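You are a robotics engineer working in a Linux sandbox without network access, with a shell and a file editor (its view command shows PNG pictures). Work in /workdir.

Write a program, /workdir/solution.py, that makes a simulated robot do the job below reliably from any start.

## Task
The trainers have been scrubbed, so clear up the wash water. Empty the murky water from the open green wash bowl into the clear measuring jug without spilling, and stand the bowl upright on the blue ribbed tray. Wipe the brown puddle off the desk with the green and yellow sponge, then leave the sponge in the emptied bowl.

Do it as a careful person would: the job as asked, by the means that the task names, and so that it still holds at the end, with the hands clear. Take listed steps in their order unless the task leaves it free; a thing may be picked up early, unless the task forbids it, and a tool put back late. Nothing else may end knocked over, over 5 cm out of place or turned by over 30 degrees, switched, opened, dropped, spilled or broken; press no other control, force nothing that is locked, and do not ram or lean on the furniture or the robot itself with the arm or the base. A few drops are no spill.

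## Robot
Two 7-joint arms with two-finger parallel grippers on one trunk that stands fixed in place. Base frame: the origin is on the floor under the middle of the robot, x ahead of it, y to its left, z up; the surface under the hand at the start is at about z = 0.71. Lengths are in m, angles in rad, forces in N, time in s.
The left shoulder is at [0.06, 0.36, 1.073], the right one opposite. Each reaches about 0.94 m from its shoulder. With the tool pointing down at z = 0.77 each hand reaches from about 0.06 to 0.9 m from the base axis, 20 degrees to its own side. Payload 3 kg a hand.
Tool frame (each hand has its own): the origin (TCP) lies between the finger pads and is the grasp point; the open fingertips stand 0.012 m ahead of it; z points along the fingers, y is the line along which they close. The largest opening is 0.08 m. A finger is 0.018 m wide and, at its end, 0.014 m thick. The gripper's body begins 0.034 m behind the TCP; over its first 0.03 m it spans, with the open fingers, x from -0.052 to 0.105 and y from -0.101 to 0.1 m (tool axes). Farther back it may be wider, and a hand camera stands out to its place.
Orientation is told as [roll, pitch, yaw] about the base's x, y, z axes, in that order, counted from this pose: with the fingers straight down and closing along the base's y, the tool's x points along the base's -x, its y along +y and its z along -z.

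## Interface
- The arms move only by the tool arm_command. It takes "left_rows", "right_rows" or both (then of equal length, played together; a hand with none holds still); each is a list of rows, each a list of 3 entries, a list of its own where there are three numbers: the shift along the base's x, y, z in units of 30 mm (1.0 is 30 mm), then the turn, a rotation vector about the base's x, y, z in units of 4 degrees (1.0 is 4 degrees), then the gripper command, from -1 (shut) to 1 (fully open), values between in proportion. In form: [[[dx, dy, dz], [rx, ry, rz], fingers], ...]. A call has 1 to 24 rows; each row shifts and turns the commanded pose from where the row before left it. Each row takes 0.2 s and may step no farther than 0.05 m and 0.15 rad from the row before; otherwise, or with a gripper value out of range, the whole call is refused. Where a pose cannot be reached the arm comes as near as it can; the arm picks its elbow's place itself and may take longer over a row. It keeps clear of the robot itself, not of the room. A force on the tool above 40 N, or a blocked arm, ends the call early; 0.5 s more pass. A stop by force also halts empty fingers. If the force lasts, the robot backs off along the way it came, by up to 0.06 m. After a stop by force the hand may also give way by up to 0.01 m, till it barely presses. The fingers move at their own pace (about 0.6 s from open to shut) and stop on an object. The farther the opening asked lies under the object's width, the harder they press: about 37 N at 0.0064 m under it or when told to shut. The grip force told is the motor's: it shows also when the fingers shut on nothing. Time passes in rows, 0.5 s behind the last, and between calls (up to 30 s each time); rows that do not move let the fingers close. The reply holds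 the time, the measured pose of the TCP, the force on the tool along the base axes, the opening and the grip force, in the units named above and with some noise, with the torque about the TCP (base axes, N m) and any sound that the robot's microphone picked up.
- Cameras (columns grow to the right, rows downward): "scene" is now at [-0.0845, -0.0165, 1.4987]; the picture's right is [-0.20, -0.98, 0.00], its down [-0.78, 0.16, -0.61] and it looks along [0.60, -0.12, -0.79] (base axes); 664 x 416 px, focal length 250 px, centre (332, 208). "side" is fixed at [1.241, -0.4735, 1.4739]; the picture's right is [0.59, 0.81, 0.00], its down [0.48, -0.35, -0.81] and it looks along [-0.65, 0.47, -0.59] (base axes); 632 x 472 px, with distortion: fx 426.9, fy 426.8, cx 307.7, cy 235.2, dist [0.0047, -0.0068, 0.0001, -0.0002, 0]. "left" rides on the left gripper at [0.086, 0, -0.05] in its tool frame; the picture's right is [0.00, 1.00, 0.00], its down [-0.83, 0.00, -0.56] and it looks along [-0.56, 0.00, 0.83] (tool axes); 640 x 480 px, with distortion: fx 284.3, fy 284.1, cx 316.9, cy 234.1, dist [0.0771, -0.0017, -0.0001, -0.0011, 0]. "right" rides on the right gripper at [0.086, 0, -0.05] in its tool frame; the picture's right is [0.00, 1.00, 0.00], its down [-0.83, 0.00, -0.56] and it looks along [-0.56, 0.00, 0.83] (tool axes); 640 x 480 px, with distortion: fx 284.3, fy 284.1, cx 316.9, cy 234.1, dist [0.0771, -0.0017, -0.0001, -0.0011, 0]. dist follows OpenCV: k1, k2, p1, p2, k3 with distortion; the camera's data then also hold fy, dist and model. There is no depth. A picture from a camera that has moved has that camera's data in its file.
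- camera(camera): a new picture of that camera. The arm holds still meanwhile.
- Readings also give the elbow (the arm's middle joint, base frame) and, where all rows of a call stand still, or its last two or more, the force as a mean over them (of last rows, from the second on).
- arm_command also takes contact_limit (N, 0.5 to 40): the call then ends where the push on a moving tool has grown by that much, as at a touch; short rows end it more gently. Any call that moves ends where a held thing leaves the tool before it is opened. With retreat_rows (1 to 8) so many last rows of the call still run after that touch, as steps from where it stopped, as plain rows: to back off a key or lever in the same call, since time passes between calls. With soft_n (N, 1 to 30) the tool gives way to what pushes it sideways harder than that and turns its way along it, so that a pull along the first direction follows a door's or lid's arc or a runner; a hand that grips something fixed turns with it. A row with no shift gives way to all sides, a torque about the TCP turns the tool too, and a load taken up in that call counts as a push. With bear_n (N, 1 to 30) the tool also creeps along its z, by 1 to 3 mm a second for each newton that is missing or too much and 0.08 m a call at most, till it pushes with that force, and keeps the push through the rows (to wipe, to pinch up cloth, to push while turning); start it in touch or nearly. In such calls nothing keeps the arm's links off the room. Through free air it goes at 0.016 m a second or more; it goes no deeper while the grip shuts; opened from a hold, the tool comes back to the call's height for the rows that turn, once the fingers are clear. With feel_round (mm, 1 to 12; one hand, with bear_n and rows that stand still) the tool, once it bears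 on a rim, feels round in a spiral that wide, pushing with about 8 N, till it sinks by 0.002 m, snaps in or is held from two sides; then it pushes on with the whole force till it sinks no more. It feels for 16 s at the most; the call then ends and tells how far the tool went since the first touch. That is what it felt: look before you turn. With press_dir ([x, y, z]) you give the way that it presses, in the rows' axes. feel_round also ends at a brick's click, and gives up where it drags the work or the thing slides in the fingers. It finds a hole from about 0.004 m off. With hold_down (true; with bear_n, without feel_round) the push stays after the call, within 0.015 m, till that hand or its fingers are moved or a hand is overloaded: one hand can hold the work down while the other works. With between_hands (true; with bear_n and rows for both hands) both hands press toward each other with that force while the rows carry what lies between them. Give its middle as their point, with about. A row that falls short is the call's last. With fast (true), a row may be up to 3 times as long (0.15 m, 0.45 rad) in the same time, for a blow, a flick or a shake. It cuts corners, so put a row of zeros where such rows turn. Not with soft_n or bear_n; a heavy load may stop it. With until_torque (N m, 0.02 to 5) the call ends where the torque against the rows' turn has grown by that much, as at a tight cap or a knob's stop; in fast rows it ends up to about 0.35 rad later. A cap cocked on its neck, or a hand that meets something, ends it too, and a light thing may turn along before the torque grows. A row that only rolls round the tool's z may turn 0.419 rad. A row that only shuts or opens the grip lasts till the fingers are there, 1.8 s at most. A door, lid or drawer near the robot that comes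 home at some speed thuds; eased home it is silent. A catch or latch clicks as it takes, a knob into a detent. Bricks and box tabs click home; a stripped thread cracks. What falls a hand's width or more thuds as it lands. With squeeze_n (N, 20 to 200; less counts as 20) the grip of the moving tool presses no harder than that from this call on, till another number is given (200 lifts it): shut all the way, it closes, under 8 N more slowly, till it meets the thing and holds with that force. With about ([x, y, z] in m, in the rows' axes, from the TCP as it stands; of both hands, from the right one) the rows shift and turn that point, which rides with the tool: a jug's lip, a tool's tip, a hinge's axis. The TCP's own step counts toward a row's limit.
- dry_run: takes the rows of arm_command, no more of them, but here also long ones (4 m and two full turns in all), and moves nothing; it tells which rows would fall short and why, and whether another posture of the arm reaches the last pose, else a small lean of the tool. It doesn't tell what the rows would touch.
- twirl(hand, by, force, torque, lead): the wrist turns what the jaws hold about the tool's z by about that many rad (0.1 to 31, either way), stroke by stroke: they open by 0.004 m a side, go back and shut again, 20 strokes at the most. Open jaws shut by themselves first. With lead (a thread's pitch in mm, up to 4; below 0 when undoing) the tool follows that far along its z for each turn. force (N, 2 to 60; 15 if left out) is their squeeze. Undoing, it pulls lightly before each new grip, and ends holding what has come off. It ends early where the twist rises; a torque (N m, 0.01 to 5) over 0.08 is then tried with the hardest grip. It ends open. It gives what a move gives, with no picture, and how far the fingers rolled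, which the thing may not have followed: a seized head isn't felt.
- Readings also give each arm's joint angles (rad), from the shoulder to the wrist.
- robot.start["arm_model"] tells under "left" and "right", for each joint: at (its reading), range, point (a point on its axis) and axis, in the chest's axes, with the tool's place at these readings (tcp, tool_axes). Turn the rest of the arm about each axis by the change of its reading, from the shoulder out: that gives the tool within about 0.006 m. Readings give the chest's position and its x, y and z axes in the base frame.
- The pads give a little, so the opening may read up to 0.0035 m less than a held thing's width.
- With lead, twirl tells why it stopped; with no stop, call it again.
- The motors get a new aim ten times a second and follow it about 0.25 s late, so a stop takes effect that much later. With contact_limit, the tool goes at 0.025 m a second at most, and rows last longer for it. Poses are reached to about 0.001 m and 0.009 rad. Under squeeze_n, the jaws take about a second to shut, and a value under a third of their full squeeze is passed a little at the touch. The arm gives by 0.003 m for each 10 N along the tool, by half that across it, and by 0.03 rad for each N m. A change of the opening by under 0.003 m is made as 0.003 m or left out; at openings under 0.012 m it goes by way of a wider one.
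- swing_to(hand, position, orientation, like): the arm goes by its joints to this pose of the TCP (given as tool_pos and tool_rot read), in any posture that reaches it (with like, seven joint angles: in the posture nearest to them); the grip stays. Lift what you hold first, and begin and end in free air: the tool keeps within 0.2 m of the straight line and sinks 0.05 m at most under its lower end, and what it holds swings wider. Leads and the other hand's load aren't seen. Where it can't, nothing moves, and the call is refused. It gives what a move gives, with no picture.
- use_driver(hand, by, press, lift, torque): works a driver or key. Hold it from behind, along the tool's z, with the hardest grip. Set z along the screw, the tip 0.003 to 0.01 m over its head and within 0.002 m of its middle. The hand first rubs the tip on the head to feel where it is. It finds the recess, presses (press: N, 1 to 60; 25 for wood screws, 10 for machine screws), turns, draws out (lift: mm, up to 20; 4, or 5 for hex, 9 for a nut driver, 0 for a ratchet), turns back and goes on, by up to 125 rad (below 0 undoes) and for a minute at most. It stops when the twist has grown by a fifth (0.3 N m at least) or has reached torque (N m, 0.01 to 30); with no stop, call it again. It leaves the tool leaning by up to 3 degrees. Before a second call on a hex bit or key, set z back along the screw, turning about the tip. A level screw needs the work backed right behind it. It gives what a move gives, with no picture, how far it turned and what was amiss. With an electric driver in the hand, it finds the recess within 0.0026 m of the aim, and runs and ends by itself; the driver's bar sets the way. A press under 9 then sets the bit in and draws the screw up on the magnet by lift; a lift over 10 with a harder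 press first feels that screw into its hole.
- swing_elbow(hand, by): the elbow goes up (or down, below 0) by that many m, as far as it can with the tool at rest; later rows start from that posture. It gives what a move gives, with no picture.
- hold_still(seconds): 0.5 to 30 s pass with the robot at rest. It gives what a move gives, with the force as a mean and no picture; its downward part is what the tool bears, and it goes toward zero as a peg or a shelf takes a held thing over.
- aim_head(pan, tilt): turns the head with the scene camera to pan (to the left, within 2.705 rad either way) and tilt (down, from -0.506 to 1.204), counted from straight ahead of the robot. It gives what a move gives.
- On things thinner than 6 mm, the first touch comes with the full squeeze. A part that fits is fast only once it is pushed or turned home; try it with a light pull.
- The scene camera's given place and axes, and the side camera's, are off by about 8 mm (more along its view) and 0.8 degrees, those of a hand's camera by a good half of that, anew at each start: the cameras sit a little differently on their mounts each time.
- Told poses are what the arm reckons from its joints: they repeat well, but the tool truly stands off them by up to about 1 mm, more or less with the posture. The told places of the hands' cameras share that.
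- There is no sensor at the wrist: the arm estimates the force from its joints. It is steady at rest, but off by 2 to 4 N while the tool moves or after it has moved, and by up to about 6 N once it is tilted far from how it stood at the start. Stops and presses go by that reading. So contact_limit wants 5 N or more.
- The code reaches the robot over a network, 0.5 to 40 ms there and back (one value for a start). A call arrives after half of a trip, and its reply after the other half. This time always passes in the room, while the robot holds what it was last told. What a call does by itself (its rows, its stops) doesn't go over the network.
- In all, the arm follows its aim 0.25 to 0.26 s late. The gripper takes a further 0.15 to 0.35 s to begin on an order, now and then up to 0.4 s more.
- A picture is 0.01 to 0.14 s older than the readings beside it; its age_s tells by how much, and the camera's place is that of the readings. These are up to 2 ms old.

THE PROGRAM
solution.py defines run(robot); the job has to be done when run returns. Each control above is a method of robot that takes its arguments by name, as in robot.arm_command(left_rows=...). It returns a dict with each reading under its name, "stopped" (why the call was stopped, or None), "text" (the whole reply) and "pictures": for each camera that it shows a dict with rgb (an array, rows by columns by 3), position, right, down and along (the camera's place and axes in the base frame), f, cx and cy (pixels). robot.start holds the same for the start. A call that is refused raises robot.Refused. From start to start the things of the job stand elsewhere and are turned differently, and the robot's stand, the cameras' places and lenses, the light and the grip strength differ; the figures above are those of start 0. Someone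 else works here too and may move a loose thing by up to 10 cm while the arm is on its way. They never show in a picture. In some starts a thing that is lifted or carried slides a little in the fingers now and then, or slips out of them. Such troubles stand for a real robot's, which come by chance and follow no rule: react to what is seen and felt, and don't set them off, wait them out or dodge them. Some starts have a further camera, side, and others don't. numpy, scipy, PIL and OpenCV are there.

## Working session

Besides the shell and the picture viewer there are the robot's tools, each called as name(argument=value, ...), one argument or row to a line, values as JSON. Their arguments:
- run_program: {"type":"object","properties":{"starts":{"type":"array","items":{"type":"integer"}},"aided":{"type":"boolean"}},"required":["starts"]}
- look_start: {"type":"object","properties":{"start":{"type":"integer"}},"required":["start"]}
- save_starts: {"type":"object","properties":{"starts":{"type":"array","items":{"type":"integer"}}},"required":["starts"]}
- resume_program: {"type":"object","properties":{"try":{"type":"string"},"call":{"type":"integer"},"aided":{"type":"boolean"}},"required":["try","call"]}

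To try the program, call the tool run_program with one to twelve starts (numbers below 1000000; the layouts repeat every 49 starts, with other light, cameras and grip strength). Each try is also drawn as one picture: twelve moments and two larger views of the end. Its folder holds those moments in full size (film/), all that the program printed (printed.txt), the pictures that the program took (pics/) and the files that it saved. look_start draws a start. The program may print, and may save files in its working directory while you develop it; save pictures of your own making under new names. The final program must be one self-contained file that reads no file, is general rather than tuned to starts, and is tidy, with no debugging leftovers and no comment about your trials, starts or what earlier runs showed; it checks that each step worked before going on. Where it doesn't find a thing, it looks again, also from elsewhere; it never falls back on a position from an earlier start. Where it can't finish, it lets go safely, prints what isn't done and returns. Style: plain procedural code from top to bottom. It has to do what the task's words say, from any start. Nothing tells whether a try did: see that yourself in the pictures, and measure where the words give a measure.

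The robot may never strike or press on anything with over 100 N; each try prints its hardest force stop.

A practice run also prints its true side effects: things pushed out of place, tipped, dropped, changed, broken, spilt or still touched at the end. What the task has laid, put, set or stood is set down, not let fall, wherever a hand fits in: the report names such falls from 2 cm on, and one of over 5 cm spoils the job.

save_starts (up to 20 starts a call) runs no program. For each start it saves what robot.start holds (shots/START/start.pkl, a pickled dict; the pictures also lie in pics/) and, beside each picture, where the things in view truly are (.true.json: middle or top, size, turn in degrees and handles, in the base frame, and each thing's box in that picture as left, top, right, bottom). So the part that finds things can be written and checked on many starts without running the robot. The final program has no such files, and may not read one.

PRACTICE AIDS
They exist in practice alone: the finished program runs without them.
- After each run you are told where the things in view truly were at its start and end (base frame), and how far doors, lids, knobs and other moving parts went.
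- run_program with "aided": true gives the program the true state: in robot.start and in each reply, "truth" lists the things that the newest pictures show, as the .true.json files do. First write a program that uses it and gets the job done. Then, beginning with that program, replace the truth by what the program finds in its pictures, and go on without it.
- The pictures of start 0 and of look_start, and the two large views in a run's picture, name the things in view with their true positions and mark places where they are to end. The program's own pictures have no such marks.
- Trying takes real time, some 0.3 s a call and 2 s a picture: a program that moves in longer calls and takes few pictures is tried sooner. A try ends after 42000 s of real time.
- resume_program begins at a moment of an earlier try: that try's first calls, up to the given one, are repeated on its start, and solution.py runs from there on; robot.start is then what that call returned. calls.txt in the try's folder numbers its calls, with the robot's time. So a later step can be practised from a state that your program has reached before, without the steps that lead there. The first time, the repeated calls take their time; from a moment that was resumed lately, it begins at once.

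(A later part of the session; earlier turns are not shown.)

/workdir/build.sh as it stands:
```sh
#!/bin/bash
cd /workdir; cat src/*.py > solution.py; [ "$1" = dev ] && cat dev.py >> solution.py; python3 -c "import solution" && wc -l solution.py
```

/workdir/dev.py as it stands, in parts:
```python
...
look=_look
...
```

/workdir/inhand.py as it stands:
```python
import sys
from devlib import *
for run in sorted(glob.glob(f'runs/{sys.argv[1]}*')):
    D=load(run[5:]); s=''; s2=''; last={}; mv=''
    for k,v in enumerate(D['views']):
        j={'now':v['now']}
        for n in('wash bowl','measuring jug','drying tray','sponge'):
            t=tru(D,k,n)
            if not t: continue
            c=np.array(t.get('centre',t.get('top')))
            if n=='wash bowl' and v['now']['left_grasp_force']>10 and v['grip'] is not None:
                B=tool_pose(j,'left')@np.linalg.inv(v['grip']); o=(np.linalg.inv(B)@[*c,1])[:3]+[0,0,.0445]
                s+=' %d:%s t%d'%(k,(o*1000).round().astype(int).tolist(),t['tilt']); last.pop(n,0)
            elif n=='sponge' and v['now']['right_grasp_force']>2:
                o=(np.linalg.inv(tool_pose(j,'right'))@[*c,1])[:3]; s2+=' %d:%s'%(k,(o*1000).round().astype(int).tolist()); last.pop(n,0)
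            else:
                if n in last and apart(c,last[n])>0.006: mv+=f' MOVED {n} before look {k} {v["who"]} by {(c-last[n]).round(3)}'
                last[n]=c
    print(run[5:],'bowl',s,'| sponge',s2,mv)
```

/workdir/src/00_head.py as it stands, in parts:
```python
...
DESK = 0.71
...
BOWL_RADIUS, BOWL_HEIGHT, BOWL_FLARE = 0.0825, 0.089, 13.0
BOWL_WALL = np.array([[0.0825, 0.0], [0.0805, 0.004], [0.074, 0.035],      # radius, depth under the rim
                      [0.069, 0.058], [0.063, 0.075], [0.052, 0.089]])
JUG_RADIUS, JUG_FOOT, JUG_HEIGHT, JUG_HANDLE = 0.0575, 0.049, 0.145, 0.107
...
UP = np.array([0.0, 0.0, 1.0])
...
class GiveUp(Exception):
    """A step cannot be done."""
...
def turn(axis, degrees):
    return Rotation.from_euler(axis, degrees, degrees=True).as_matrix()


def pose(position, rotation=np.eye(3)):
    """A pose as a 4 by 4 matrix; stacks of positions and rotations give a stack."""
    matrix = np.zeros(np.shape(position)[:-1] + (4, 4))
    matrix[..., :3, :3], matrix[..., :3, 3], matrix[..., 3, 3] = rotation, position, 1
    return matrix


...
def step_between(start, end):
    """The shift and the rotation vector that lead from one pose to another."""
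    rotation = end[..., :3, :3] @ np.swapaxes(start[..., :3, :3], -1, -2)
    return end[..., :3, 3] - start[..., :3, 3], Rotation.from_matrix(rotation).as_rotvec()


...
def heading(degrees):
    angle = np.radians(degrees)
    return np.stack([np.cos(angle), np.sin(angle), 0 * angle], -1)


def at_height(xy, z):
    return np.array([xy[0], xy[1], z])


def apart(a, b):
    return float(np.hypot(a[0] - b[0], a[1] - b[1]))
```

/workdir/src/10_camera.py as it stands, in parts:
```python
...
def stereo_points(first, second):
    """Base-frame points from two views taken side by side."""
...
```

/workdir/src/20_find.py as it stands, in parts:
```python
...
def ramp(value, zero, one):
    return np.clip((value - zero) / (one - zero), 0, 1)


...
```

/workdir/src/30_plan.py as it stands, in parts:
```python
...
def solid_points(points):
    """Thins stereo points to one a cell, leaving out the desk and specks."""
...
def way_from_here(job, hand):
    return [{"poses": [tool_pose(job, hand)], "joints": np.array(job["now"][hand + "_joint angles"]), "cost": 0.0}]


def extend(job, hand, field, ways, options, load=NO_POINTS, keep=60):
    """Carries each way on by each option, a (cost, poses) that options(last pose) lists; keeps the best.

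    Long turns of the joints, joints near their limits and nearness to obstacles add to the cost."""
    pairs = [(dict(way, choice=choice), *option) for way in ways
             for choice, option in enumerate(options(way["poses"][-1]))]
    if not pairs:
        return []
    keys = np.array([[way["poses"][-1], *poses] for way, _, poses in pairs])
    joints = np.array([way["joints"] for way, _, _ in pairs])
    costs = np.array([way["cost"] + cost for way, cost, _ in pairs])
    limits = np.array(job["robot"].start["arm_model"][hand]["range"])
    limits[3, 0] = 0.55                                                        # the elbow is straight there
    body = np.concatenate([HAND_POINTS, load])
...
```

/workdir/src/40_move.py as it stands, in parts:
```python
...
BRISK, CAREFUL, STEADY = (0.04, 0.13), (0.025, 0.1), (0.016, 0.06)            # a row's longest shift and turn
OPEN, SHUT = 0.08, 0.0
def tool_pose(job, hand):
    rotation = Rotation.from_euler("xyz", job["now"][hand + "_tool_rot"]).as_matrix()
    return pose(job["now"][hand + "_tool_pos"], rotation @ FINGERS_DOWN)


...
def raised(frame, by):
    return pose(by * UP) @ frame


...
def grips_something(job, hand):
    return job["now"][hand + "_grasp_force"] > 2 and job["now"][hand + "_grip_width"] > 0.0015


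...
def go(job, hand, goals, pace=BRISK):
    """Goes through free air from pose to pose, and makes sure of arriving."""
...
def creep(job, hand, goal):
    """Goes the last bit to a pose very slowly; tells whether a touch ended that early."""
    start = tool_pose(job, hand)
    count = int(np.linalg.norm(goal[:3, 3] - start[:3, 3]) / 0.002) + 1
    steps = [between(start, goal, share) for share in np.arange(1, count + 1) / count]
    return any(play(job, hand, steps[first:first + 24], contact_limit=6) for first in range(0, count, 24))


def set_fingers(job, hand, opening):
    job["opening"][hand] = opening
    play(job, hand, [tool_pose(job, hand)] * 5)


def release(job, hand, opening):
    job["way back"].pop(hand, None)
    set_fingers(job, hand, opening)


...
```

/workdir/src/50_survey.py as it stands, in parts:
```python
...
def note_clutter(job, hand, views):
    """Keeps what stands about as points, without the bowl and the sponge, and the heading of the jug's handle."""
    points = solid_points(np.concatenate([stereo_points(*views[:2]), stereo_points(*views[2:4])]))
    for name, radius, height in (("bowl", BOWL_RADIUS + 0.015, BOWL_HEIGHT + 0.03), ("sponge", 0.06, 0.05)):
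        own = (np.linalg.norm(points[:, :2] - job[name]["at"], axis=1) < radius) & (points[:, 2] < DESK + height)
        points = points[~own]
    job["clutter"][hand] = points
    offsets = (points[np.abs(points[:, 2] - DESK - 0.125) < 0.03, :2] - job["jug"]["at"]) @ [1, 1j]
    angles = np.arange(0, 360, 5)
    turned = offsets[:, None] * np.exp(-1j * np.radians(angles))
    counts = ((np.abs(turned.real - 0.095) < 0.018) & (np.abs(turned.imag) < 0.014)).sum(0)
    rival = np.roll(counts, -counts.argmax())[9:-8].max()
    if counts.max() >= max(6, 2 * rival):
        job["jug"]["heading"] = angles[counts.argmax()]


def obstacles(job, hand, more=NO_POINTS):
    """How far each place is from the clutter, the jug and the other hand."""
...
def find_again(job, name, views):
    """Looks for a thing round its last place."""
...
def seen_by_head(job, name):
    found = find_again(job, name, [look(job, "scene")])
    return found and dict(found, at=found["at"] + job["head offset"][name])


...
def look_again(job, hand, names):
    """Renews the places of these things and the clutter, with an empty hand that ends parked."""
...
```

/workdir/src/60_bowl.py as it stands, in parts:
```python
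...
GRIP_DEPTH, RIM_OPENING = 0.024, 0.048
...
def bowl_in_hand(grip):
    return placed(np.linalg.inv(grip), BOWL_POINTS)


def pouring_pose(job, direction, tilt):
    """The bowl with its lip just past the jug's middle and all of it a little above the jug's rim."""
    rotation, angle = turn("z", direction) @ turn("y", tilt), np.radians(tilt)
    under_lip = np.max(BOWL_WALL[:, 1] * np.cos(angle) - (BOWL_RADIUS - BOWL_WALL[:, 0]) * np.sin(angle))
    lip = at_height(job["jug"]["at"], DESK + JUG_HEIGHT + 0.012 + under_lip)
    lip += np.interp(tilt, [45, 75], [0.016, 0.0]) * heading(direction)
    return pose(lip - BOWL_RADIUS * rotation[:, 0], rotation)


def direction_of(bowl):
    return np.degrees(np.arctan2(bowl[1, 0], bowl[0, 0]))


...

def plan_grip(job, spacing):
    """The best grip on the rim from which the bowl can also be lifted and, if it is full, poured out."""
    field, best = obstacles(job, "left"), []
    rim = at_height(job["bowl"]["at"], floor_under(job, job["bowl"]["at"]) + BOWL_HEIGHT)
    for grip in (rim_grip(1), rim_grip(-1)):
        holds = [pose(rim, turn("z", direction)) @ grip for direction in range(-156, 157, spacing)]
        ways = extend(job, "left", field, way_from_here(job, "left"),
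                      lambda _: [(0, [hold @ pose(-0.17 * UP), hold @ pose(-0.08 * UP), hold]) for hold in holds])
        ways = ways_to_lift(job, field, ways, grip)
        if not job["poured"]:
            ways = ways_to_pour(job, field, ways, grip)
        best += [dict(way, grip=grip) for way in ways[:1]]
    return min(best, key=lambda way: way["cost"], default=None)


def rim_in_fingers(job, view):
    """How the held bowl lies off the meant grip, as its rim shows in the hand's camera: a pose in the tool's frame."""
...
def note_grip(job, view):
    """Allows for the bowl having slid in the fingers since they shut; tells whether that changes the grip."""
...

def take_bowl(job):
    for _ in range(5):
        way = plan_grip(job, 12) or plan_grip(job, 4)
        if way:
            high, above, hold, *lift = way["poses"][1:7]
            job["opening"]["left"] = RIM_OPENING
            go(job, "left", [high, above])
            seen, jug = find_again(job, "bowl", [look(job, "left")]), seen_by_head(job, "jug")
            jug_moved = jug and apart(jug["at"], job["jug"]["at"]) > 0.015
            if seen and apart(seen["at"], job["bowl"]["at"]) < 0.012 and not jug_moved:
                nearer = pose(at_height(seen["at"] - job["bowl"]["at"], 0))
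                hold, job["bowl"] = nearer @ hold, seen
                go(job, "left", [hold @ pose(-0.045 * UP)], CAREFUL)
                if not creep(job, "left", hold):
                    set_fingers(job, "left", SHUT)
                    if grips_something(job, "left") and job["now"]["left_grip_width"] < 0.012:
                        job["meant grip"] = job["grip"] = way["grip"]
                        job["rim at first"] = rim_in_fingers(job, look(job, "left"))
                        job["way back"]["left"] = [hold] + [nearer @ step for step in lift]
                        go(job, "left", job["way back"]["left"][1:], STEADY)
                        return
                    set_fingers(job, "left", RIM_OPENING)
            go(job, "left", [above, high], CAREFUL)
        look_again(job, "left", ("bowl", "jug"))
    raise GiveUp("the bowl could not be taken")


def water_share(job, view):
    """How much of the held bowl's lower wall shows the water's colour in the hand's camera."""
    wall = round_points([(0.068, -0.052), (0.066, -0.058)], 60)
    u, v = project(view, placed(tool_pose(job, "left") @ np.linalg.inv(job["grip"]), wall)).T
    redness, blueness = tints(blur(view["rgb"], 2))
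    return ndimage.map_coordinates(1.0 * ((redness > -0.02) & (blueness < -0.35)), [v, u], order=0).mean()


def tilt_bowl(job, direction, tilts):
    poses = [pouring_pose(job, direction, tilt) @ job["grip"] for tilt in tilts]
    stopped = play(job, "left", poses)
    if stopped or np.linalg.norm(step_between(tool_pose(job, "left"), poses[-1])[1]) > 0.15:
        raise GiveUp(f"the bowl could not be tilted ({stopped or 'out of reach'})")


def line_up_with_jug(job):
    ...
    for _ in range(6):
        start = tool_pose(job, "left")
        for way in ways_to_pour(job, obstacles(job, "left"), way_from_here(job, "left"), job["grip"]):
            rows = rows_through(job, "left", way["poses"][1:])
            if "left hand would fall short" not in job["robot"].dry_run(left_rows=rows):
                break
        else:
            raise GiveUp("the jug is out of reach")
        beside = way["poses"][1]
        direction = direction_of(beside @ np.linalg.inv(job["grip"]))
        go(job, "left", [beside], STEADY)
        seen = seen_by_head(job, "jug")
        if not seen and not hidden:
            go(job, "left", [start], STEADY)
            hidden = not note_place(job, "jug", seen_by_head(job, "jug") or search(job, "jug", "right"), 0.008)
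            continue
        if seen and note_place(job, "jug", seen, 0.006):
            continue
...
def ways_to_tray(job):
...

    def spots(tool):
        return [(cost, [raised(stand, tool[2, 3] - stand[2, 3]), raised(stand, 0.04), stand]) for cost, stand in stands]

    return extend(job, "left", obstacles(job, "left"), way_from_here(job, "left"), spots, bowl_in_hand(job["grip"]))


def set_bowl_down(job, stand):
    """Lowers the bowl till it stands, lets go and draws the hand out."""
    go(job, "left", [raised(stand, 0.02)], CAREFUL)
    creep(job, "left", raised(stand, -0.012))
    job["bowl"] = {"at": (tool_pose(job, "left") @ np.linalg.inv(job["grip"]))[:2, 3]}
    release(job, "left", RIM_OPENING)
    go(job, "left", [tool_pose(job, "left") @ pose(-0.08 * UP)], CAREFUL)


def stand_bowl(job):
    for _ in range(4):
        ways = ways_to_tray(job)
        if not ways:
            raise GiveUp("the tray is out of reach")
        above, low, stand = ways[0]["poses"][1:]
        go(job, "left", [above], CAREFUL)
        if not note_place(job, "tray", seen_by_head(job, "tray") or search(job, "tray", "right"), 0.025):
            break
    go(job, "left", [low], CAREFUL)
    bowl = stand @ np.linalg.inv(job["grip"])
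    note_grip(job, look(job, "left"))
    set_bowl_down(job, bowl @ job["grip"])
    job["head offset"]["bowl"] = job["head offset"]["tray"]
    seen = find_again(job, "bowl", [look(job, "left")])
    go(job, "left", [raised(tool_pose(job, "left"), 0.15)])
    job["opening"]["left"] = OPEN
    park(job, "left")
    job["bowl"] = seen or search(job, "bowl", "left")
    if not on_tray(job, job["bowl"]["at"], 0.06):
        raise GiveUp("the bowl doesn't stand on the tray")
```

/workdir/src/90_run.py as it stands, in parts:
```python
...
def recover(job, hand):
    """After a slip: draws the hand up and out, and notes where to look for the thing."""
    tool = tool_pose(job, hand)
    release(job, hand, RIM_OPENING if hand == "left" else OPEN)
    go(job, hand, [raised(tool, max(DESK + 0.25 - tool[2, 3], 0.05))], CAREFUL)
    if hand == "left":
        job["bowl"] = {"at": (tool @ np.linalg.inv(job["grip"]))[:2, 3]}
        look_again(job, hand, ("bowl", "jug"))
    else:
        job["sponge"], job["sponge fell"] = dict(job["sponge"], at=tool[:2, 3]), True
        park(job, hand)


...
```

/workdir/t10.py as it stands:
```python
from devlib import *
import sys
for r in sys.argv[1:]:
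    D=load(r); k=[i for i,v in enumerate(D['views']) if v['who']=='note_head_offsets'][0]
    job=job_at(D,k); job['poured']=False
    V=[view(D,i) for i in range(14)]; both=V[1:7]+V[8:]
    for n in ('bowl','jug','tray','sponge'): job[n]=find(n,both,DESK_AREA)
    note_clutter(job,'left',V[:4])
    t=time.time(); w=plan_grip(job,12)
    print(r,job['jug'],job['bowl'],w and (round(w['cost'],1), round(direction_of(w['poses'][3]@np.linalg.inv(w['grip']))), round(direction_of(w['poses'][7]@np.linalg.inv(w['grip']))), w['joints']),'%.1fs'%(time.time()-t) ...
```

```bash
cd /workdir && python3 inhand.py 018 | grep -o "MOVED.*" | cut -c1-300; python3 - <<'EOF'
import re
p='src/60_bowl.py'; s=open(p).read()

old=s[s.index("def pouring_pose"):s.index("def plan_grip")]
new='''def pouring_pose(job, aim, tilt):
    """The bowl with its lip just past the jug's middle and all of it a little above the jug's rim.

    aim holds the direction of the pour and how far round the rim the lip lies from the bowl's x."""
    rotation, angle = turn("z", aim[0]) @ turn("y", tilt), np.radians(tilt)
    under_lip = np.max(BOWL_WALL[:, 1] * np.cos(angle) - (BOWL_RADIUS - BOWL_WALL[:, 0]) * np.sin(angle))
    lip = at_height(job["jug"]["at"], DESK + JUG_HEIGHT + 0.012 + under_lip)
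    lip += np.interp(tilt, [45, 75], [0.016, 0.0]) * heading(aim[0])
    return pose(lip - BOWL_RADIUS * rotation[:, 0], rotation @ turn("z", -aim[1]))


def ways_to_pour(job, field, ways, grip):
    """Adds a pose beside the jug that leaves it in the head's sight, and the pour from there."""
    sight = np.degrees(np.arctan2(job["jug"]["at"][1], job["jug"]["at"][0] + 0.08))
    aims, besides, tips = [], [], []
    for off in range(-160, 181, 20):
        for lip in (0, -30, 30, -60, 60):
            aims.append((sight + off, lip))
            beside = pose(0.02 * UP - 0.05 * heading(sight + off)) @ pouring_pose(job, aims[-1], 0) @ grip
            besides.append((3 * ramp(abs(off), 80, 40) + 3 * ramp(abs(off), 60, 40) + (lip / 20) ** 2, [beside]))
            tips.append([(0, [pouring_pose(job, aims[-1], tilt) @ grip for tilt in (0, 50, 102)])])
    ways = extend(job, "left", field, ways, lambda _: besides, bowl_in_hand(grip), keep=600)
    ways = [dict(way, aim=aims[way["choice"]]) for way in ways]
    return extend(job, "left", field, ways, lambda way: tips[way["choice"]])


def ways_to_lift(job, field, ways, grip):
    """Adds the lift to the height of the pour: straight up, unless something hangs over the bowl."""
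    steps = [(0, np.zeros(3), 0.11)] + [(cost, size * heading(angle), low) for angle in (110, 180, 250)
                                        for size in (0.06, 0.12) for cost, low in ((1, 0.11), (4, 0.03))]

    def lifts(way):
        hold = way["poses"][-1]
        return [(cost, [raised(hold, 0.03), raised(hold, low), pose(aside + (low + 0.03) * UP) @ hold,
                        pose(aside + (JUG_HEIGHT + 0.032) * UP) @ hold]) for cost, aside, low in steps]

    return extend(job, "left", field, ways, lifts, bowl_in_hand(grip), keep=30)


'''
s=s.replace(old,new)
open(p,'w').write(s)
EOF
grep -n "direction" src/60_bowl.py; grep -n "extend(" src/*.py
```

```text
22:    aim holds the direction of the pour and how far round the rim the lip lies from the bowl's x."""
63:        holds = [pose(rim, turn("z", direction)) @ grip for direction in range(-156, 157, spacing)]
136:def tilt_bowl(job, direction, tilts):
137:    poses = [pouring_pose(job, direction, tilt) @ job["grip"] for tilt in tilts]
144:    """Brings the lip over the jug, tilted short of pouring; gives the direction and the pose beside the jug."""
155:        direction = direction_of(beside @ np.linalg.inv(job["grip"]))
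165:        go(job, "left", [pouring_pose(job, direction, 0) @ job["grip"]], STEADY)
166:        tilt_bowl(job, direction, np.linspace(0, 22, 11)[1:])
170:                go(job, "left", [pouring_pose(job, direction, 22) @ job["grip"]], STEADY)
171:            return direction, beside
172:        tilt_bowl(job, direction, np.linspace(22, 0, 11)[1:])
180:        direction, beside = line_up_with_jug(job)
181:        tilt_bowl(job, direction, POUR_TILTS)
182:        tilt_bowl(job, direction, np.linspace(96, 102, 4)[1:])
184:        tilt_bowl(job, direction, np.linspace(102, 0, 25)[1:])
198:               pose(place, turn("z", direction)) @ job["grip"]) for place in places for direction in range(0, 360, 20)]
src/30_plan.py:85:def extend(job, hand, field, ways, options, load=NO_POINTS, keep=60):
src/60_bowl.py:40:    ways = extend(job, "left", field, ways, lambda _: besides, bowl_in_hand(grip), keep=600)
src/60_bowl.py:42:    return extend(job, "left", field, ways, lambda way: tips[way["choice"]])
src/60_bowl.py:55:    return extend(job, "left", field, ways, lifts, bowl_in_hand(grip), keep=30)
src/60_bowl.py:64:        ways = extend(job, "left", field, way_from_here(job, "left"),
src/60_bowl.py:203:    return extend(job, "left", obstacles(job, "left"), way_from_here(job, "left"), spots, bowl_in_hand(job["grip"]))
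src/70_sponge.py:22:    return extend(job, "right", obstacles(job, "right", standing_bowl(job)), way_from_here(job, "right"),
src/70_sponge.py:77:    ways = extend(job, "right", obstacles(job, "right", standing_bowl(job)), way_from_here(job, "right"),
src/70_sponge.py:124:        ways = extend(job, "right", obstacles(job, "right"), way_from_here(job, "right"),
```

```bash
cd /workdir && python3 - <<'EOF'
import re
p='src/30_plan.py'; s=open(p).read()
s=s.replace('that options(last pose) lists','that options(way) lists').replace('''    pairs = [(dict(way, choice=choice), *option) for way in ways
             for choice, option in enumerate(options(way["poses"][-1]))]''','''    pairs = [(dict(way, choice=choice), *option) for way in ways for choice, option in enumerate(options(way))]''')
open(p,'w').write(s)

p='src/60_bowl.py'; s=open(p).read()
s=s.replace('''        direction = direction_of(beside @ np.linalg.inv(job["grip"]))\n''','').replace('beside = way["poses"][1]\n','beside, aim = way["poses"][1], way["aim"]\n')
s=s.replace('def tilt_bowl(job, direction, tilts)','def tilt_bowl(job, aim, tilts)').replace('pouring_pose(job, direction,','pouring_pose(job, aim,').replace('tilt_bowl(job, direction,','tilt_bowl(job, aim,').replace('return direction, beside','return aim, beside').replace('direction, beside = line_up','aim, beside = line_up').replace('gives the direction and the pose','gives the aim and the pose')
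s=s.replace('''    def spots(tool):
        return [(cost, [raised(stand, tool[2, 3] - stand[2, 3]), raised(stand, 0.04), stand]) for cost, stand in stands]

    return extend(job, "left", obstacles(job, "left"), way_from_here(job, "left"), spots, bowl_in_hand(job["grip"]))
''','''    level = tool_pose(job, "left")[2, 3]
    spots = [(cost, [raised(stand, level - stand[2, 3]), raised(stand, 0.04), stand]) for cost, stand in stands]
    return extend(job, "left", obstacles(job, "left"), way_from_here(job, "left"), lambda _: spots,
                  bowl_in_hand(job["grip"]))
''').replace('''for direction in range(0, 360, 20)]

    level''','''for direction in range(0, 360, 20)]
    level''')
old=s[s.index("def take_bowl"):s.index("def water_share")]
new='''def set_bowl_down(job, bowl):
    """Lowers the bowl to this pose till it stands, lets go and draws the hand out."""
    stand = bowl @ job["grip"]
    go(job, "left", [raised(stand, 0.02)], CAREFUL)
    creep(job, "left", raised(stand, -0.012))
    job["bowl"] = {"at": (tool_pose(job, "left") @ np.linalg.inv(job["grip"]))[:2, 3]}
    release(job, "left", RIM_OPENING)
    go(job, "left", [tool_pose(job, "left") @ pose(-0.08 * UP)], CAREFUL)


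def pinch_rim(job, hold):
    """Slips the fingers over the bowl's wall and shuts them; tells whether they hold it."""
    go(job, "left", [hold @ pose(-0.045 * UP)], CAREFUL)
    if creep(job, "left", hold):
        return False
    set_fingers(job, "left", SHUT)
    if grips_something(job, "left") and job["now"]["left_grip_width"] < 0.012:
        return True
    set_fingers(job, "left", RIM_OPENING)
    return False


def lift_bowl(job, grip, hold, lift, slide_allowed):
    """Lifts the pinched bowl; sets it down again if it slides far in the fingers. Tells whether it is held."""
    job["meant grip"] = job["grip"] = grip
    job["rim at first"] = rim_in_fingers(job, look(job, "left"))
    job["way back"]["left"] = [hold, *lift]
    go(job, "left", lift, STEADY)
    note_grip(job, look(job, "left"))
    if np.linalg.norm(step_between(grip, job["grip"])[0]) < slide_allowed:
        return True
    print("The bowl slid in the fingers" + ("" if job["poured"] else "; water may have been spilt"))
    go(job, "left", lift[-2:0:-1], STEADY)
    set_bowl_down(job, hold @ np.linalg.inv(grip))
    return False


def take_bowl(job):
    for attempt in range(5):
        way = plan_grip(job, 12) or plan_grip(job, 4)
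        if way:
            high, above = way["poses"][1:3]
            job["opening"]["left"] = RIM_OPENING
            go(job, "left", [high, above])
            seen, jug = find_again(job, "bowl", [look(job, "left")]), seen_by_head(job, "jug")
            jug_moved = jug and apart(jug["at"], job["jug"]["at"]) > 0.015
            if seen and apart(seen["at"], job["bowl"]["at"]) < 0.012 and not jug_moved:
                hold, *lift = pose(at_height(seen["at"] - job["bowl"]["at"], 0)) @ np.array(way["poses"][3:8])
                job["bowl"] = seen
                if pinch_rim(job, hold) and lift_bowl(job, way["grip"], hold, lift, 0.01 + 0.005 * attempt):
                    return
            go(job, "left", [above, high], CAREFUL)
        look_again(job, "left", ("bowl", "jug"))
    raise GiveUp("the bowl could not be taken")


'''
s=s.replace(old,new)
old=s[s.rindex("def set_bowl_down"):s.index("def stand_bowl")]
s=s.replace(old,'')
s=s.replace('set_bowl_down(job, bowl @ job["grip"])','set_bowl_down(job, bowl)')
open(p,'w').write(s)

p='src/50_survey.py'; s=open(p).read()
s=s.replace('''    points = solid_points(np.concatenate([stereo_points(*views[:2]), stereo_points(*views[2:4])]))
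''','''    points = np.concatenate([stereo_points(*views[:2]), stereo_points(*views[2:4])])
''').replace('''    job["clutter"][hand] = points
''','''    points = job["clutter"][hand] = solid_points(points)
''')
open(p,'w').write(s)
p='src/90_run.py'; s=open(p).read()
s=s.replace('''    if hand == "left":
        job["bowl"]''','''    if hand == "left":
        print("The bowl slipped out of the fingers" + ("" if job["poured"] else "; water may have been spilt"))
        job["bowl"]''')
open(p,'w').write(s)
EOF
sed -i "s/round(direction_of(w\['poses'\]\[3\]@np.linalg.inv(w\['grip'\]))), round(direction_of(w\['poses'\]\[7\]@np.linalg.inv(w\['grip'\])))/round(np.degrees(np.arctan2(*(w['poses'][3]@np.linalg.inv(w['grip']))[1::-1,0]))), np.round(w['aim']), 'aside',(w['poses'][7]-w['poses'][3])[:2,3],'low %.2f'%(w['poses'][5]-w['poses'][3])[2,3]/; s/print(r,job\['jug'\],job\['bowl'\],/print(r,job['jug']['at'],job['jug'].get('heading'),job['bowl']['at'],/" t10.py; ./build.sh dev; python3 t10.py 018_start116 018_start117 018_start120 018_start106 018_start118 018_start123 017_start65 017_start110 016_start85 016_start0 | sed 's/np.float64//; s/array//g'
```

```text
1233 solution.py
018_start116 [0.761  0.0458] 230 [0.9177 0.2659] ((10.7), -36, ([-117.,  -30.]), 'aside', ([0., 0.]), 'low 0.11', ([ 0.8347,  0.8727, -0.1597,  1.3112, -1.3953,  1.6312, -2.0284])) 2.2s
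018_start117 [0.7283 0.0529] 220 [0.8383 0.2671] ((7.6), -84, ([-116.,    0.]), 'aside', ([0., 0.]), 'low 0.11', ([ 0.9129,  1.0029, -0.2988,  1.0824, -1.199 ,  1.7026,  0.4844])) 2.3s
018_start120 [0.5176 0.104 ] 175 [0.8459 0.2988] ((9.3), -60, ([-110.,    0.]), 'aside', ([0., 0.]), 'low 0.11', ([ 0.464 ,  0.5585,  0.541 ,  1.8553, -1.2867,  2.1422,  0.949 ])) 2.8s
018_start106 [0.6897 0.2623] 150 [0.8777 0.2444] ((14.2), -72, ([99.,  0.]), 'aside', ([-0.041 , -0.1128]), 'low 0.11', ([-0.1341,  0.4908, -0.0715,  1.8863,  1.5507,  1.6122, -0.8067])) 1.5s
018_start118 [0.6595 0.2623] 335 [0.8837 0.2822] ((12.8), -60, ([-80.,   0.]), 'aside', ([-0.041 ,  0.1128]), 'low 0.11', ([ 0.4691,  0.8224,  0.0672,  1.3261, -1.1737,  2.1405, -2.4239])) 1.9s
018_start123 [0.6775 0.2781] 255 [0.8761 0.2931] ((11.4), -48, ([-80.,   0.]), 'aside', ([-0.041 ,  0.1128]), 'low 0.11', ([ 0.3923,  0.8655,  0.1377,  1.2604, -1.2468,  2.1606, -2.4502])) 2.1s
017_start65 [0.7097 0.2161] 260 [0.9478 0.3075] ((11.4), -24, ([-85.,   0.]), 'aside', ([-0.041 ,  0.1128]), 'low 0.11', ([ 0.4826,  1.0515,  0.1398,  0.9522, -1.3515,  2.1891, -2.5966])) 2.1s
017_start110 [0.396  0.1844] None [0.6957 0.3041] ((8.8), -96, ([-119.,    0.]), 'aside', ([0., 0.]), 'low 0.11', ([-0.6094, -0.9623,  1.6435,  2.5455, -0.5189,  1.2141,  0.5635])) 2.7s
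016_start85 [0.36   0.1801] None [0.733  0.3051] ((11.5), -84, ([-118.,   30.]), 'aside', ([0., 0.]), 'low 0.11', ([-0.8741, -0.6567,  1.8857,  2.3646, -0.6706,  1.5431,  0.2609])) 2.6s
016_start0 [0.4359 0.1898] 200 [0.8054 0.3487] ((9.4), -60, ([-120.,    0.]), 'aside', ([0., 0.]), 'low 0.11', ([-0.7631, -0.8023,  1.68  ,  2.4902, -0.7198,  1.2201,  0.6852])) 2.8s
```

run_program(
  starts=[116,120,106,124,125,126,127,128,129,130,131,132],
  aided=true,
)

```text
start 116: the program ran to its end; ended at 135 s after 79 calls; force stops 0; side effects: sponge was laid on the spill, not wiped over it; picture: runs/023_start116/film.png
truly, at the start (base frame, m): wash bowl middle [0.919, 0.264, 0.755], turned -12.0 degrees; measuring jug middle [0.755, 0.036, 0.782], turned -129.0 degrees; drying tray top [0.42, -0.15, 0.717], turned -90.0 degrees; sponge middle [0.705, -0.41, 0.726]; drying tray middle [0.42, -0.15, 0.719], turned -90.0 degrees; black tin lid middle [0.558, -0.385, 0.727], turned -90.0 degrees; black polish tin middle [0.558, -0.385, 0.719], turned -90.0 degrees
truly, at the end (base frame, m): wash bowl middle [0.419, -0.149, 0.762], turned -131.0 degrees; measuring jug middle [0.755, 0.036, 0.782], turned -129.0 degrees; drying tray top [0.42, -0.15, 0.717], turned -90.0 degrees; sponge middle [0.705, -0.41, 0.726]; drying tray middle [0.42, -0.15, 0.719], turned -90.0 degrees; black tin lid middle [0.558, -0.385, 0.727], turned -90.0 degrees; nail brush middle [0.56, -0.495, 0.727], turned -102.0 degrees
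truly, parts that move: left desk drawer slides from 0 (shut) to 260 (open) mm: 0 at the start, 0 to 0 on the way, 0 at the end; lamp head turns from 0 (shut) to 30 (open) degrees: 0.1 at the start, 0.1 to 0.1 on the way, 0.1 at the end; lamp switch turns from 0 (shut) to 60 (open) degrees: 60 at the start, 60 to 60 on the way, 60 at the end; tripod column slides from 0 (shut) to 380 (open) mm: 0.9 at the start, 0.9 to 0.9 on the way, 0.9 at the end; insole ball turns from -50 (shut) to 65 (open) degrees: -0 at the start, -0 to -0 on the way, -0 at the end; right desk drawer slides from 0 (shut) to 260 (open) mm: 0 at the start, 0 to 0 on the way, 0 at the end
Not done: standing the bowl on the tray, wiping up the puddle, leaving the sponge in the bowl; row 1 steps farther than a row can; nothing moved

start 120: the program ran to its end; ended at 188 s after 104 calls; force stops 0; side effects: sponge was laid on the spill, not wiped over it; picture: runs/023_start120/film.png
truly, at the start (base frame, m): wash bowl middle [0.846, 0.299, 0.755], turned 10.0 degrees; measuring jug middle [0.503, 0.107, 0.782], turned 173.0 degrees; drying tray top [0.37, -0.15, 0.717], turned -90.0 degrees; sponge middle [0.651, -0.384, 0.726]; lamp head middle [0.978, 0.164, 1.054], turned to 0.1 degrees (shut 0.0, open 30.0); lamp switch middle [1.028, 0.186, 1.127], turned to 60.0 degrees (shut 0.0, open 60.0)
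truly, at the end (base frame, m): wash bowl middle [0.373, -0.158, 0.762], turned 153.0 degrees; measuring jug middle [0.503, 0.107, 0.782], turned 173.0 degrees; drying tray top [0.37, -0.15, 0.717], turned -90.0 degrees; sponge middle [0.652, -0.383, 0.726]; black tin lid middle [0.508, -0.385, 0.727], turned -90.0 degrees; black polish tin middle [0.508, -0.385, 0.719], turned -90.0 degrees; right trainer middle [0.78, -0.5, 0.758], turned -90.0 degrees; sticker middle [0.662, -0.23, 0.71], turned -80.0 degrees; nail brush middle [0.51, -0.495, 0.727], turned -102.0 degrees; yellow toothbrush middle [0.84, -0.249, 0.718], turned -90.0 degrees; right desk drawer middle [0.361, -0.49, 0.615], slid to 0.0 (shut 0.0, open 0.26); drying tray middle [0.37, -0.15, 0.719], turned -90.0 degrees; right insole middle [0.919, -0.118, 0.716], turned 6.0 degrees; left insole middle [0.915, -0.109, 0.712], turned 8.0 degrees; bar of soap middle [0.513, -0.75, 0.734], turned -90.0 degrees; soap dish middle [0.513, -0.75, 0.722], turned -90.0 degrees
truly, parts that move: lamp head turns from 0 (shut) to 30 (open) degrees: 0.1 at the start, 0.1 to 0.1 on the way, 0.1 at the end; lamp switch turns from 0 (shut) to 60 (open) degrees: 60 at the start, 60 to 60 on the way, 60 at the end; insole ball turns from -50 (shut) to 65 (open) degrees: -0 at the start, -0 to -0 on the way, -0 at the end; insole ball turns from -50 (shut) to 65 (open) degrees: -0 at the start, -0 to -0 on the way, -0 at the end; insole toe turns from -50 (shut) to 65 (open) degrees: -0 at the start, -0 to -0 on the way, -0 at the end; left desk drawer slides from 0 (shut) to 260 (open) mm: 0 at the start, 0 to 0 on the way, 0 at the end; right desk drawer slides from 0 (shut) to 260 (open) mm: 0 at the start, 0 to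 0 on the way, 0 at the end
Not done: wiping up the puddle, leaving the sponge in the bowl; there is no room to wipe

start 106: the program ran to its end; ended at 198 s after 116 calls; force stops 0; side effects: none; picture: runs/023_start106/film.png
truly, at the start (base frame, m): wash bowl middle [0.879, 0.242, 0.755], turned -90.0 degrees; measuring jug middle [0.679, 0.269, 0.782], turned 148.0 degrees; drying tray top [0.359, -0.008, 0.717], turned -178.0 degrees; sponge middle [0.631, -0.367, 0.726]; lamp head middle [0.978, 0.164, 1.054], turned to 0.1 degrees (shut 0.0, open 30.0)
truly, at the end (base frame, m): wash bowl middle [0.379, -0.04, 0.762], turned -129.0 degrees; measuring jug middle [0.679, 0.269, 0.782], turned 148.0 degrees; drying tray top [0.359, -0.008, 0.717], turned -178.0 degrees; sponge middle [0.377, -0.039, 0.742]; black tin lid middle [0.508, -0.385, 0.727], turned -90.0 degrees; nail brush middle [0.51, -0.495, 0.727], turned -102.0 degrees; black polish tin middle [0.508, -0.385, 0.719], turned -90.0 degrees
truly, parts that move: lamp head turns from 0 (shut) to 30 (open) degrees: 0.1 at the start, 0.1 to 0.1 on the way, 0.1 at the end; lamp switch turns from 0 (shut) to 60 (open) degrees: 60 at the start, 60 to 60 on the way, 60 at the end; insole ball turns from -50 (shut) to 65 (open) degrees: -0 at the start, -0 to -0 on the way, -0 at the end; left desk drawer slides from 0 (shut) to 260 (open) mm: 0 at the start, 0 to 0 on the way, 0 at the end; right desk drawer slides from 0 (shut) to 260 (open) mm: 0 at the start, 0 to 0 on the way, 0 at the end; insole ball turns from -50 (shut) to 65 (open) degrees: -0 at the start, -0 to -0 on the way, -0 at the end; insole ball turns from -50 (shut) to 65 (open) degrees: -0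 at the start, -0 to -0 on the way, -0 at the end

start 124: the program ran to its end; ended at 224 s after 132 calls; force stops 0; side effects: spilled 61 ml or g; something was spilt; picture: runs/023_start124/film.png
truly, at the start (base frame, m): wash bowl middle [0.716, 0.396, 0.755], turned -78.0 degrees; measuring jug middle [0.69, 0.12, 0.782], turned -27.0 degrees; drying tray top [0.37, -0.05, 0.717], turned -90.0 degrees; sponge middle [0.618, -0.26, 0.726]; lamp head middle [0.978, 0.264, 1.054], turned to 0.1 degrees (shut 0.0, open 30.0); black tin lid middle [0.508, -0.285, 0.727], turned -90.0 degrees
truly, at the end (base frame, m): wash bowl middle [0.369, -0.047, 0.762], turned -99.0 degrees; measuring jug middle [0.69, 0.12, 0.782], turned -27.0 degrees; drying tray top [0.37, -0.05, 0.717], turned -90.0 degrees; sponge middle [0.37, -0.048, 0.742]; nail brush middle [0.51, -0.395, 0.727], turned -102.0 degrees; black tin lid middle [0.508, -0.285, 0.727], turned -90.0 degrees
truly, parts that move: lamp head turns from 0 (shut) to 30 (open) degrees: 0.1 at the start, 0.1 to 0.1 on the way, 0.1 at the end; left desk drawer slides from 0 (shut) to 260 (open) mm: 0 at the start, 0 to 0 on the way, 0 at the end; lamp switch turns from 0 (shut) to 60 (open) degrees: 60 at the start, 60 to 60 on the way, 60 at the end; insole ball turns from -50 (shut) to 65 (open) degrees: -0 at the start, -0 to -0 on the way, -0 at the end; insole ball turns from -50 (shut) to 65 (open) degrees: -0 at the start, -0 to -0 on the way, -0 at the end; right desk drawer slides from 0 (shut) to 260 (open) mm: 0 at the start, 0 to 0 on the way, 0 at the end
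The bowl slipped out of the fingers; water may have been spilt

start 125: the program ran to its end; ended at 206 s after 115 calls; force stops 0; side effects: none; picture: runs/023_start125/film.png
truly, at the start (base frame, m): wash bowl middle [0.677, 0.284, 0.755], turned 111.0 degrees; measuring jug middle [0.707, 0.057, 0.782], turned 86.0 degrees; drying tray top [0.37, -0.1, 0.717], turned -90.0 degrees; sponge middle [0.778, -0.128, 0.726]
truly, at the end (base frame, m): wash bowl middle [0.365, -0.098, 0.762], turned -56.0 degrees; measuring jug middle [0.707, 0.057, 0.782], turned 86.0 degrees; drying tray top [0.37, -0.1, 0.717], turned -90.0 degrees; sponge middle [0.367, -0.096, 0.741]; nail brush middle [0.51, -0.445, 0.727], turned -102.0 degrees; black tin lid middle [0.508, -0.335, 0.727], turned -90.0 degrees; black polish tin middle [0.508, -0.335, 0.719], turned -90.0 degrees
truly, parts that move: lamp head turns from 0 (shut) to 30 (open) degrees: 0.1 at the start, 0.1 to 0.1 on the way, 0.1 at the end; left desk drawer slides from 0 (shut) to 260 (open) mm: 0 at the start, 0 to 0 on the way, 0 at the end; insole ball turns from -50 (shut) to 65 (open) degrees: -0 at the start, -0 to -0 on the way, -0 at the end; insole toe turns from -50 (shut) to 65 (open) degrees: -0 at the start, -0 to -0 on the way, -0 at the end; right desk drawer slides from 0 (shut) to 260 (open) mm: 0 at the start, 0 to 0 on the way, 0 at the end; insole ball turns from -50 (shut) to 65 (open) degrees: -0 at the start, -0 to -0 on the way, -0 at the end; insole ball turns from -50 (shut) to 65 (open) degrees: -0 at the start, -0 to -0 on the way, -0 at the end

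start 126: the program ran to its end; ended at 193 s after 111 calls; force stops 0; side effects: none; picture: runs/023_start126/film.png
truly, at the start (base frame, m): wash bowl middle [0.72, 0.325, 0.755], turned -62.0 degrees; measuring jug middle [0.42, 0.269, 0.782], turned -134.0 degrees; drying tray top [0.42, -0.05, 0.717], turned -90.0 degrees; sponge middle [0.696, -0.29, 0.726]
truly, at the end (base frame, m): wash bowl middle [0.422, -0.051, 0.762], turned -139.0 degrees; measuring jug middle [0.42, 0.269, 0.782], turned -134.0 degrees; drying tray top [0.42, -0.05, 0.717], turned -90.0 degrees; sponge middle [0.422, -0.049, 0.742]; nail brush middle [0.56, -0.395, 0.727], turned -102.0 degrees
truly, parts that move: left desk drawer slides from 0 (shut) to 260 (open) mm: 0 at the start, 0 to 0 on the way, 0 at the end; lamp head turns from 0 (shut) to 30 (open) degrees: 0.1 at the start, 0.1 to 0.1 on the way, 0.1 at the end; right desk drawer slides from 0 (shut) to 260 (open) mm: 0 at the start, 0 to 0 on the way, 0 at the end; insole ball turns from -50 (shut) to 65 (open) degrees: -0 at the start, -0 to -0 on the way, -0 at the end; insole ball turns from -50 (shut) to 65 (open) degrees: -0 at the start, -0 to -0 on the way, -0 at the end

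start 127: the program ran to its end; ended at 197 s after 112 calls; force stops 0; side effects: none; picture: runs/023_start127/film.png
truly, at the start (base frame, m): wash bowl middle [0.804, 0.339, 0.755], turned -6.0 degrees; measuring jug middle [0.422, 0.228, 0.782], turned -143.0 degrees; drying tray top [0.42, -0.1, 0.717], turned -90.0 degrees; sponge middle [0.702, -0.265, 0.726]
truly, at the end (base frame, m): wash bowl middle [0.419, -0.099, 0.762], turned -107.0 degrees; measuring jug middle [0.422, 0.228, 0.782], turned -143.0 degrees; drying tray top [0.42, -0.1, 0.717], turned -90.0 degrees; sponge middle [0.42, -0.099, 0.741]; nail brush middle [0.56, -0.445, 0.727], turned -102.0 degrees
truly, parts that move: left desk drawer slides from 0 (shut) to 260 (open) mm: 0 at the start, 0 to 0 on the way, 0 at the end; lamp head turns from 0 (shut) to 30 (open) degrees: 0.1 at the start, 0.1 to 0.1 on the way, 0.1 at the end; lamp switch turns from 0 (shut) to 60 (open) degrees: 60 at the start, 60 to 60 on the way, 60 at the end; right desk drawer slides from 0 (shut) to 260 (open) mm: 0 at the start, 0 to 0 on the way, 0 at the end; insole ball turns from -50 (shut) to 65 (open) degrees: -0 at the start, -0 to -0 on the way, -0 at the end; insole ball turns from -50 (shut) to 65 (open) degrees: -0 at the start, -0 to -0 on the way, -0 at the end

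start 128: the program ran to its end; ended at 201 s after 115 calls; force stops 0; side effects: none; picture: runs/023_start128/film.png
truly, at the start (base frame, m): wash bowl middle [0.892, 0.261, 0.755], turned 97.0 degrees; measuring jug middle [0.623, 0.222, 0.782], turned 140.0 degrees; drying tray top [0.336, -0.114, 0.717], turned 175.0 degrees; sponge middle [0.75, -0.265, 0.726]
truly, at the end (base frame, m): wash bowl middle [0.338, -0.111, 0.762], turned -27.0 degrees; measuring jug middle [0.623, 0.222, 0.782], turned 140.0 degrees; drying tray top [0.336, -0.114, 0.717], turned 175.0 degrees; sponge middle [0.336, -0.112, 0.742]; black tin lid middle [0.508, -0.385, 0.727], turned -90.0 degrees; nail brush middle [0.51, -0.495, 0.727], turned -102.0 degrees; black polish tin middle [0.508, -0.385, 0.719], turned -90.0 degrees
truly, parts that move: lamp head turns from 0 (shut) to 30 (open) degrees: 0.1 at the start, 0.1 to 0.1 on the way, 0.1 at the end; lamp switch turns from 0 (shut) to 60 (open) degrees: 60 at the start, 60 to 60 on the way, 60 at the end; left desk drawer slides from 0 (shut) to 260 (open) mm: 0 at the start, 0 to 0 on the way, 0 at the end; right desk drawer slides from 0 (shut) to 260 (open) mm: 0 at the start, 0 to 0 on the way, 0 at the end; insole ball turns from -50 (shut) to 65 (open) degrees: -0 at the start, -0 to -0 on the way, -0 at the end; insole ball turns from -50 (shut) to 65 (open) degrees: -0 at the start, -0 to -0 on the way, -0 at the end; insole toe turns from -50 (shut) to 65 (open) degrees: -0 at the start, -0 to -0 on the way, -0 at the end; insole toe turns from -50 (shut) to 65 (open) degrees: -0 at the start, -0 to -0 on the way, -0 at the end

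start 129: the program ran to its end; ended at 203 s after 115 calls; force stops 0; side effects: none; picture: runs/023_start129/film.png
truly, at the start (base frame, m): wash bowl middle [0.879, 0.398, 0.755], turned 87.0 degrees; measuring jug middle [0.619, 0.26, 0.782], turned -75.0 degrees; drying tray top [0.42, -0.05, 0.717], turned -90.0 degrees; sponge middle [0.704, -0.415, 0.726]
truly, at the end (base frame, m): wash bowl middle [0.424, -0.056, 0.762], turned -11.0 degrees; measuring jug middle [0.619, 0.26, 0.782], turned -75.0 degrees; drying tray top [0.42, -0.05, 0.717], turned -90.0 degrees; sponge middle [0.423, -0.057, 0.741]; nail brush middle [0.56, -0.395, 0.727], turned -102.0 degrees
truly, parts that move: left desk drawer slides from 0 (shut) to 260 (open) mm: 0 at the start, 0 to 0 on the way, 0 at the end; lamp head turns from 0 (shut) to 30 (open) degrees: 0.1 at the start, 0.1 to 0.1 on the way, 0.1 at the end; lamp switch turns from 0 (shut) to 60 (open) degrees: 60 at the start, 60 to 60 on the way, 60 at the end; right desk drawer slides from 0 (shut) to 260 (open) mm: 0 at the start, 0 to 0 on the way, 0 at the end; insole ball turns from -50 (shut) to 65 (open) degrees: -0 at the start, -0 to -0 on the way, -0 at the end; insole ball turns from -50 (shut) to 65 (open) degrees: -0 at the start, -0 to -0 on the way, -0 at the end

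start 130: the program ran to its end; ended at 223 s after 132 calls; force stops 0; side effects: none; picture: runs/023_start130/film.png
truly, at the start (base frame, m): wash bowl middle [0.773, 0.393, 0.755], turned -10.0 degrees; measuring jug middle [0.714, 0.157, 0.782], turned 45.0 degrees; drying tray top [0.37, -0.05, 0.717], turned -90.0 degrees; sponge middle [0.664, -0.292, 0.726]; lamp head middle [0.978, 0.264, 1.054], turned to 0.1 degrees (shut 0.0, open 30.0); sticker middle [0.662, -0.13, 0.71], turned -81.0 degrees
truly, at the end (base frame, m): wash bowl middle [0.368, -0.05, 0.762], turned -106.0 degrees; measuring jug middle [0.714, 0.157, 0.782], turned 45.0 degrees; drying tray top [0.37, -0.05, 0.717], turned -90.0 degrees; sponge middle [0.367, -0.047, 0.742]; nail brush middle [0.51, -0.395, 0.727], turned -102.0 degrees; black tin lid middle [0.508, -0.285, 0.727], turned -90.0 degrees
truly, parts that move: lamp head turns from 0 (shut) to 30 (open) degrees: 0.1 at the start, 0.1 to 0.1 on the way, 0.1 at the end; left desk drawer slides from 0 (shut) to 260 (open) mm: 0 at the start, 0 to 0 on the way, 0 at the end; lamp switch turns from 0 (shut) to 60 (open) degrees: 60 at the start, 60 to 60 on the way, 60 at the end; insole ball turns from -50 (shut) to 65 (open) degrees: -0 at the start, -0 to -0 on the way, -0 at the end; insole ball turns from -50 (shut) to 65 (open) degrees: -0 at the start, -0 to -0 on the way, -0 at the end; right desk drawer slides from 0 (shut) to 260 (open) mm: 0 at the start, 0 to 0 on the way, 0 at the end; insole ball turns from -50 (shut) to 65 (open) degrees: -0 at the start, -0 to -0 on the way, -0 at the end

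start 131: the program ran to its end; ended at 203 s after 110 calls; force stops 0; side effects: none; picture: runs/023_start131/film.png
truly, at the start (base frame, m): wash bowl middle [0.815, 0.288, 0.755], turned 53.0 degrees; measuring jug middle [0.489, 0.235, 0.782], turned 51.0 degrees; drying tray top [0.325, -0.128, 0.717], turned -178.0 degrees; sponge middle [0.653, -0.374, 0.726]
truly, at the end (base frame, m): wash bowl middle [0.325, -0.126, 0.762], turned -81.0 degrees; measuring jug middle [0.489, 0.235, 0.782], turned 52.0 degrees; drying tray top [0.325, -0.128, 0.717], turned -178.0 degrees; sponge middle [0.653, -0.374, 0.726]; black tin lid middle [0.508, -0.385, 0.727], turned -90.0 degrees; black polish tin middle [0.508, -0.385, 0.719], turned -90.0 degrees; sticker middle [0.662, -0.23, 0.71], turned -80.0 degrees; right trainer middle [0.78, -0.5, 0.758], turned -90.0 degrees; nail brush middle [0.51, -0.495, 0.727], turned -102.0 degrees; yellow toothbrush middle [0.84, -0.249, 0.718], turned -90.0 degrees; right desk drawer middle [0.361, -0.49, 0.615], slid to 0.0 (shut 0.0, open 0.26); right insole middle [0.919, -0.118, 0.716], turned 6.0 degrees; left insole middle [0.915, -0.109, 0.712], turned 8.0 degrees; bar of soap middle [0.513, -0.75, 0.734], turned -90.0 degrees; soap dish middle [0.513, -0.75, 0.722], turned -90.0 degrees; drying tray middle [0.325, -0.128, 0.719], turned -178.0 degrees
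truly, parts that move: lamp head turns from 0 (shut) to 30 (open) degrees: 0.1 at the start, 0.1 to 0.1 on the way, 0.1 at the end; lamp switch turns from 0 (shut) to 60 (open) degrees: 60 at the start, 60 to 60 on the way, 60 at the end; left desk drawer slides from 0 (shut) to 260 (open) mm: 0 at the start, 0 to 0 on the way, 0 at the end; right desk drawer slides from 0 (shut) to 260 (open) mm: 0 at the start, 0 to 0 on the way, 0 at the end; insole ball turns from -50 (shut) to 65 (open) degrees: -0 at the start, -0 to -0 on the way, -0 at the end
Not done: leaving the sponge in the bowl; the bowl is out of the right hand's reach

start 132: the program ran to its end; ended at 198 s after 113 calls; force stops 0; side effects: none; picture: runs/023_start132/film.png
truly, at the start (base frame, m): wash bowl middle [0.869, 0.306, 0.755], turned -165.0 degrees; measuring jug middle [0.524, 0.188, 0.782], turned -143.0 degrees; drying tray top [0.38, -0.094, 0.717], turned -89.0 degrees; sponge middle [0.69, -0.359, 0.726]
truly, at the end (base frame, m): wash bowl middle [0.379, -0.093, 0.762], turned 73.0 degrees; measuring jug middle [0.524, 0.188, 0.782], turned -143.0 degrees; drying tray top [0.38, -0.094, 0.717], turned -89.0 degrees; sponge middle [0.377, -0.093, 0.742]; nail brush middle [0.56, -0.445, 0.727], turned -102.0 degrees
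truly, parts that move: left desk drawer slides from 0 (shut) to 260 (open) mm: 0 at the start, 0 to 0 on the way, 0 at the end; lamp head turns from 0 (shut) to 30 (open) degrees: 0.1 at the start, 0.1 to 0.1 on the way, 0.1 at the end; lamp switch turns from 0 (shut) to 60 (open) degrees: 60 at the start, 60 to 60 on the way, 60 at the end; right desk drawer slides from 0 (shut) to 260 (open) mm: 0 at the start, 0 to 0 on the way, 0 at the end; insole ball turns from -50 (shut) to 65 (open) degrees: -0 at the start, -0 to -0 on the way, -0 at the end; insole ball turns from -50 (shut) to 65 (open) degrees: -0 at the start, -0 to -0 on the way, -0 at the end
```

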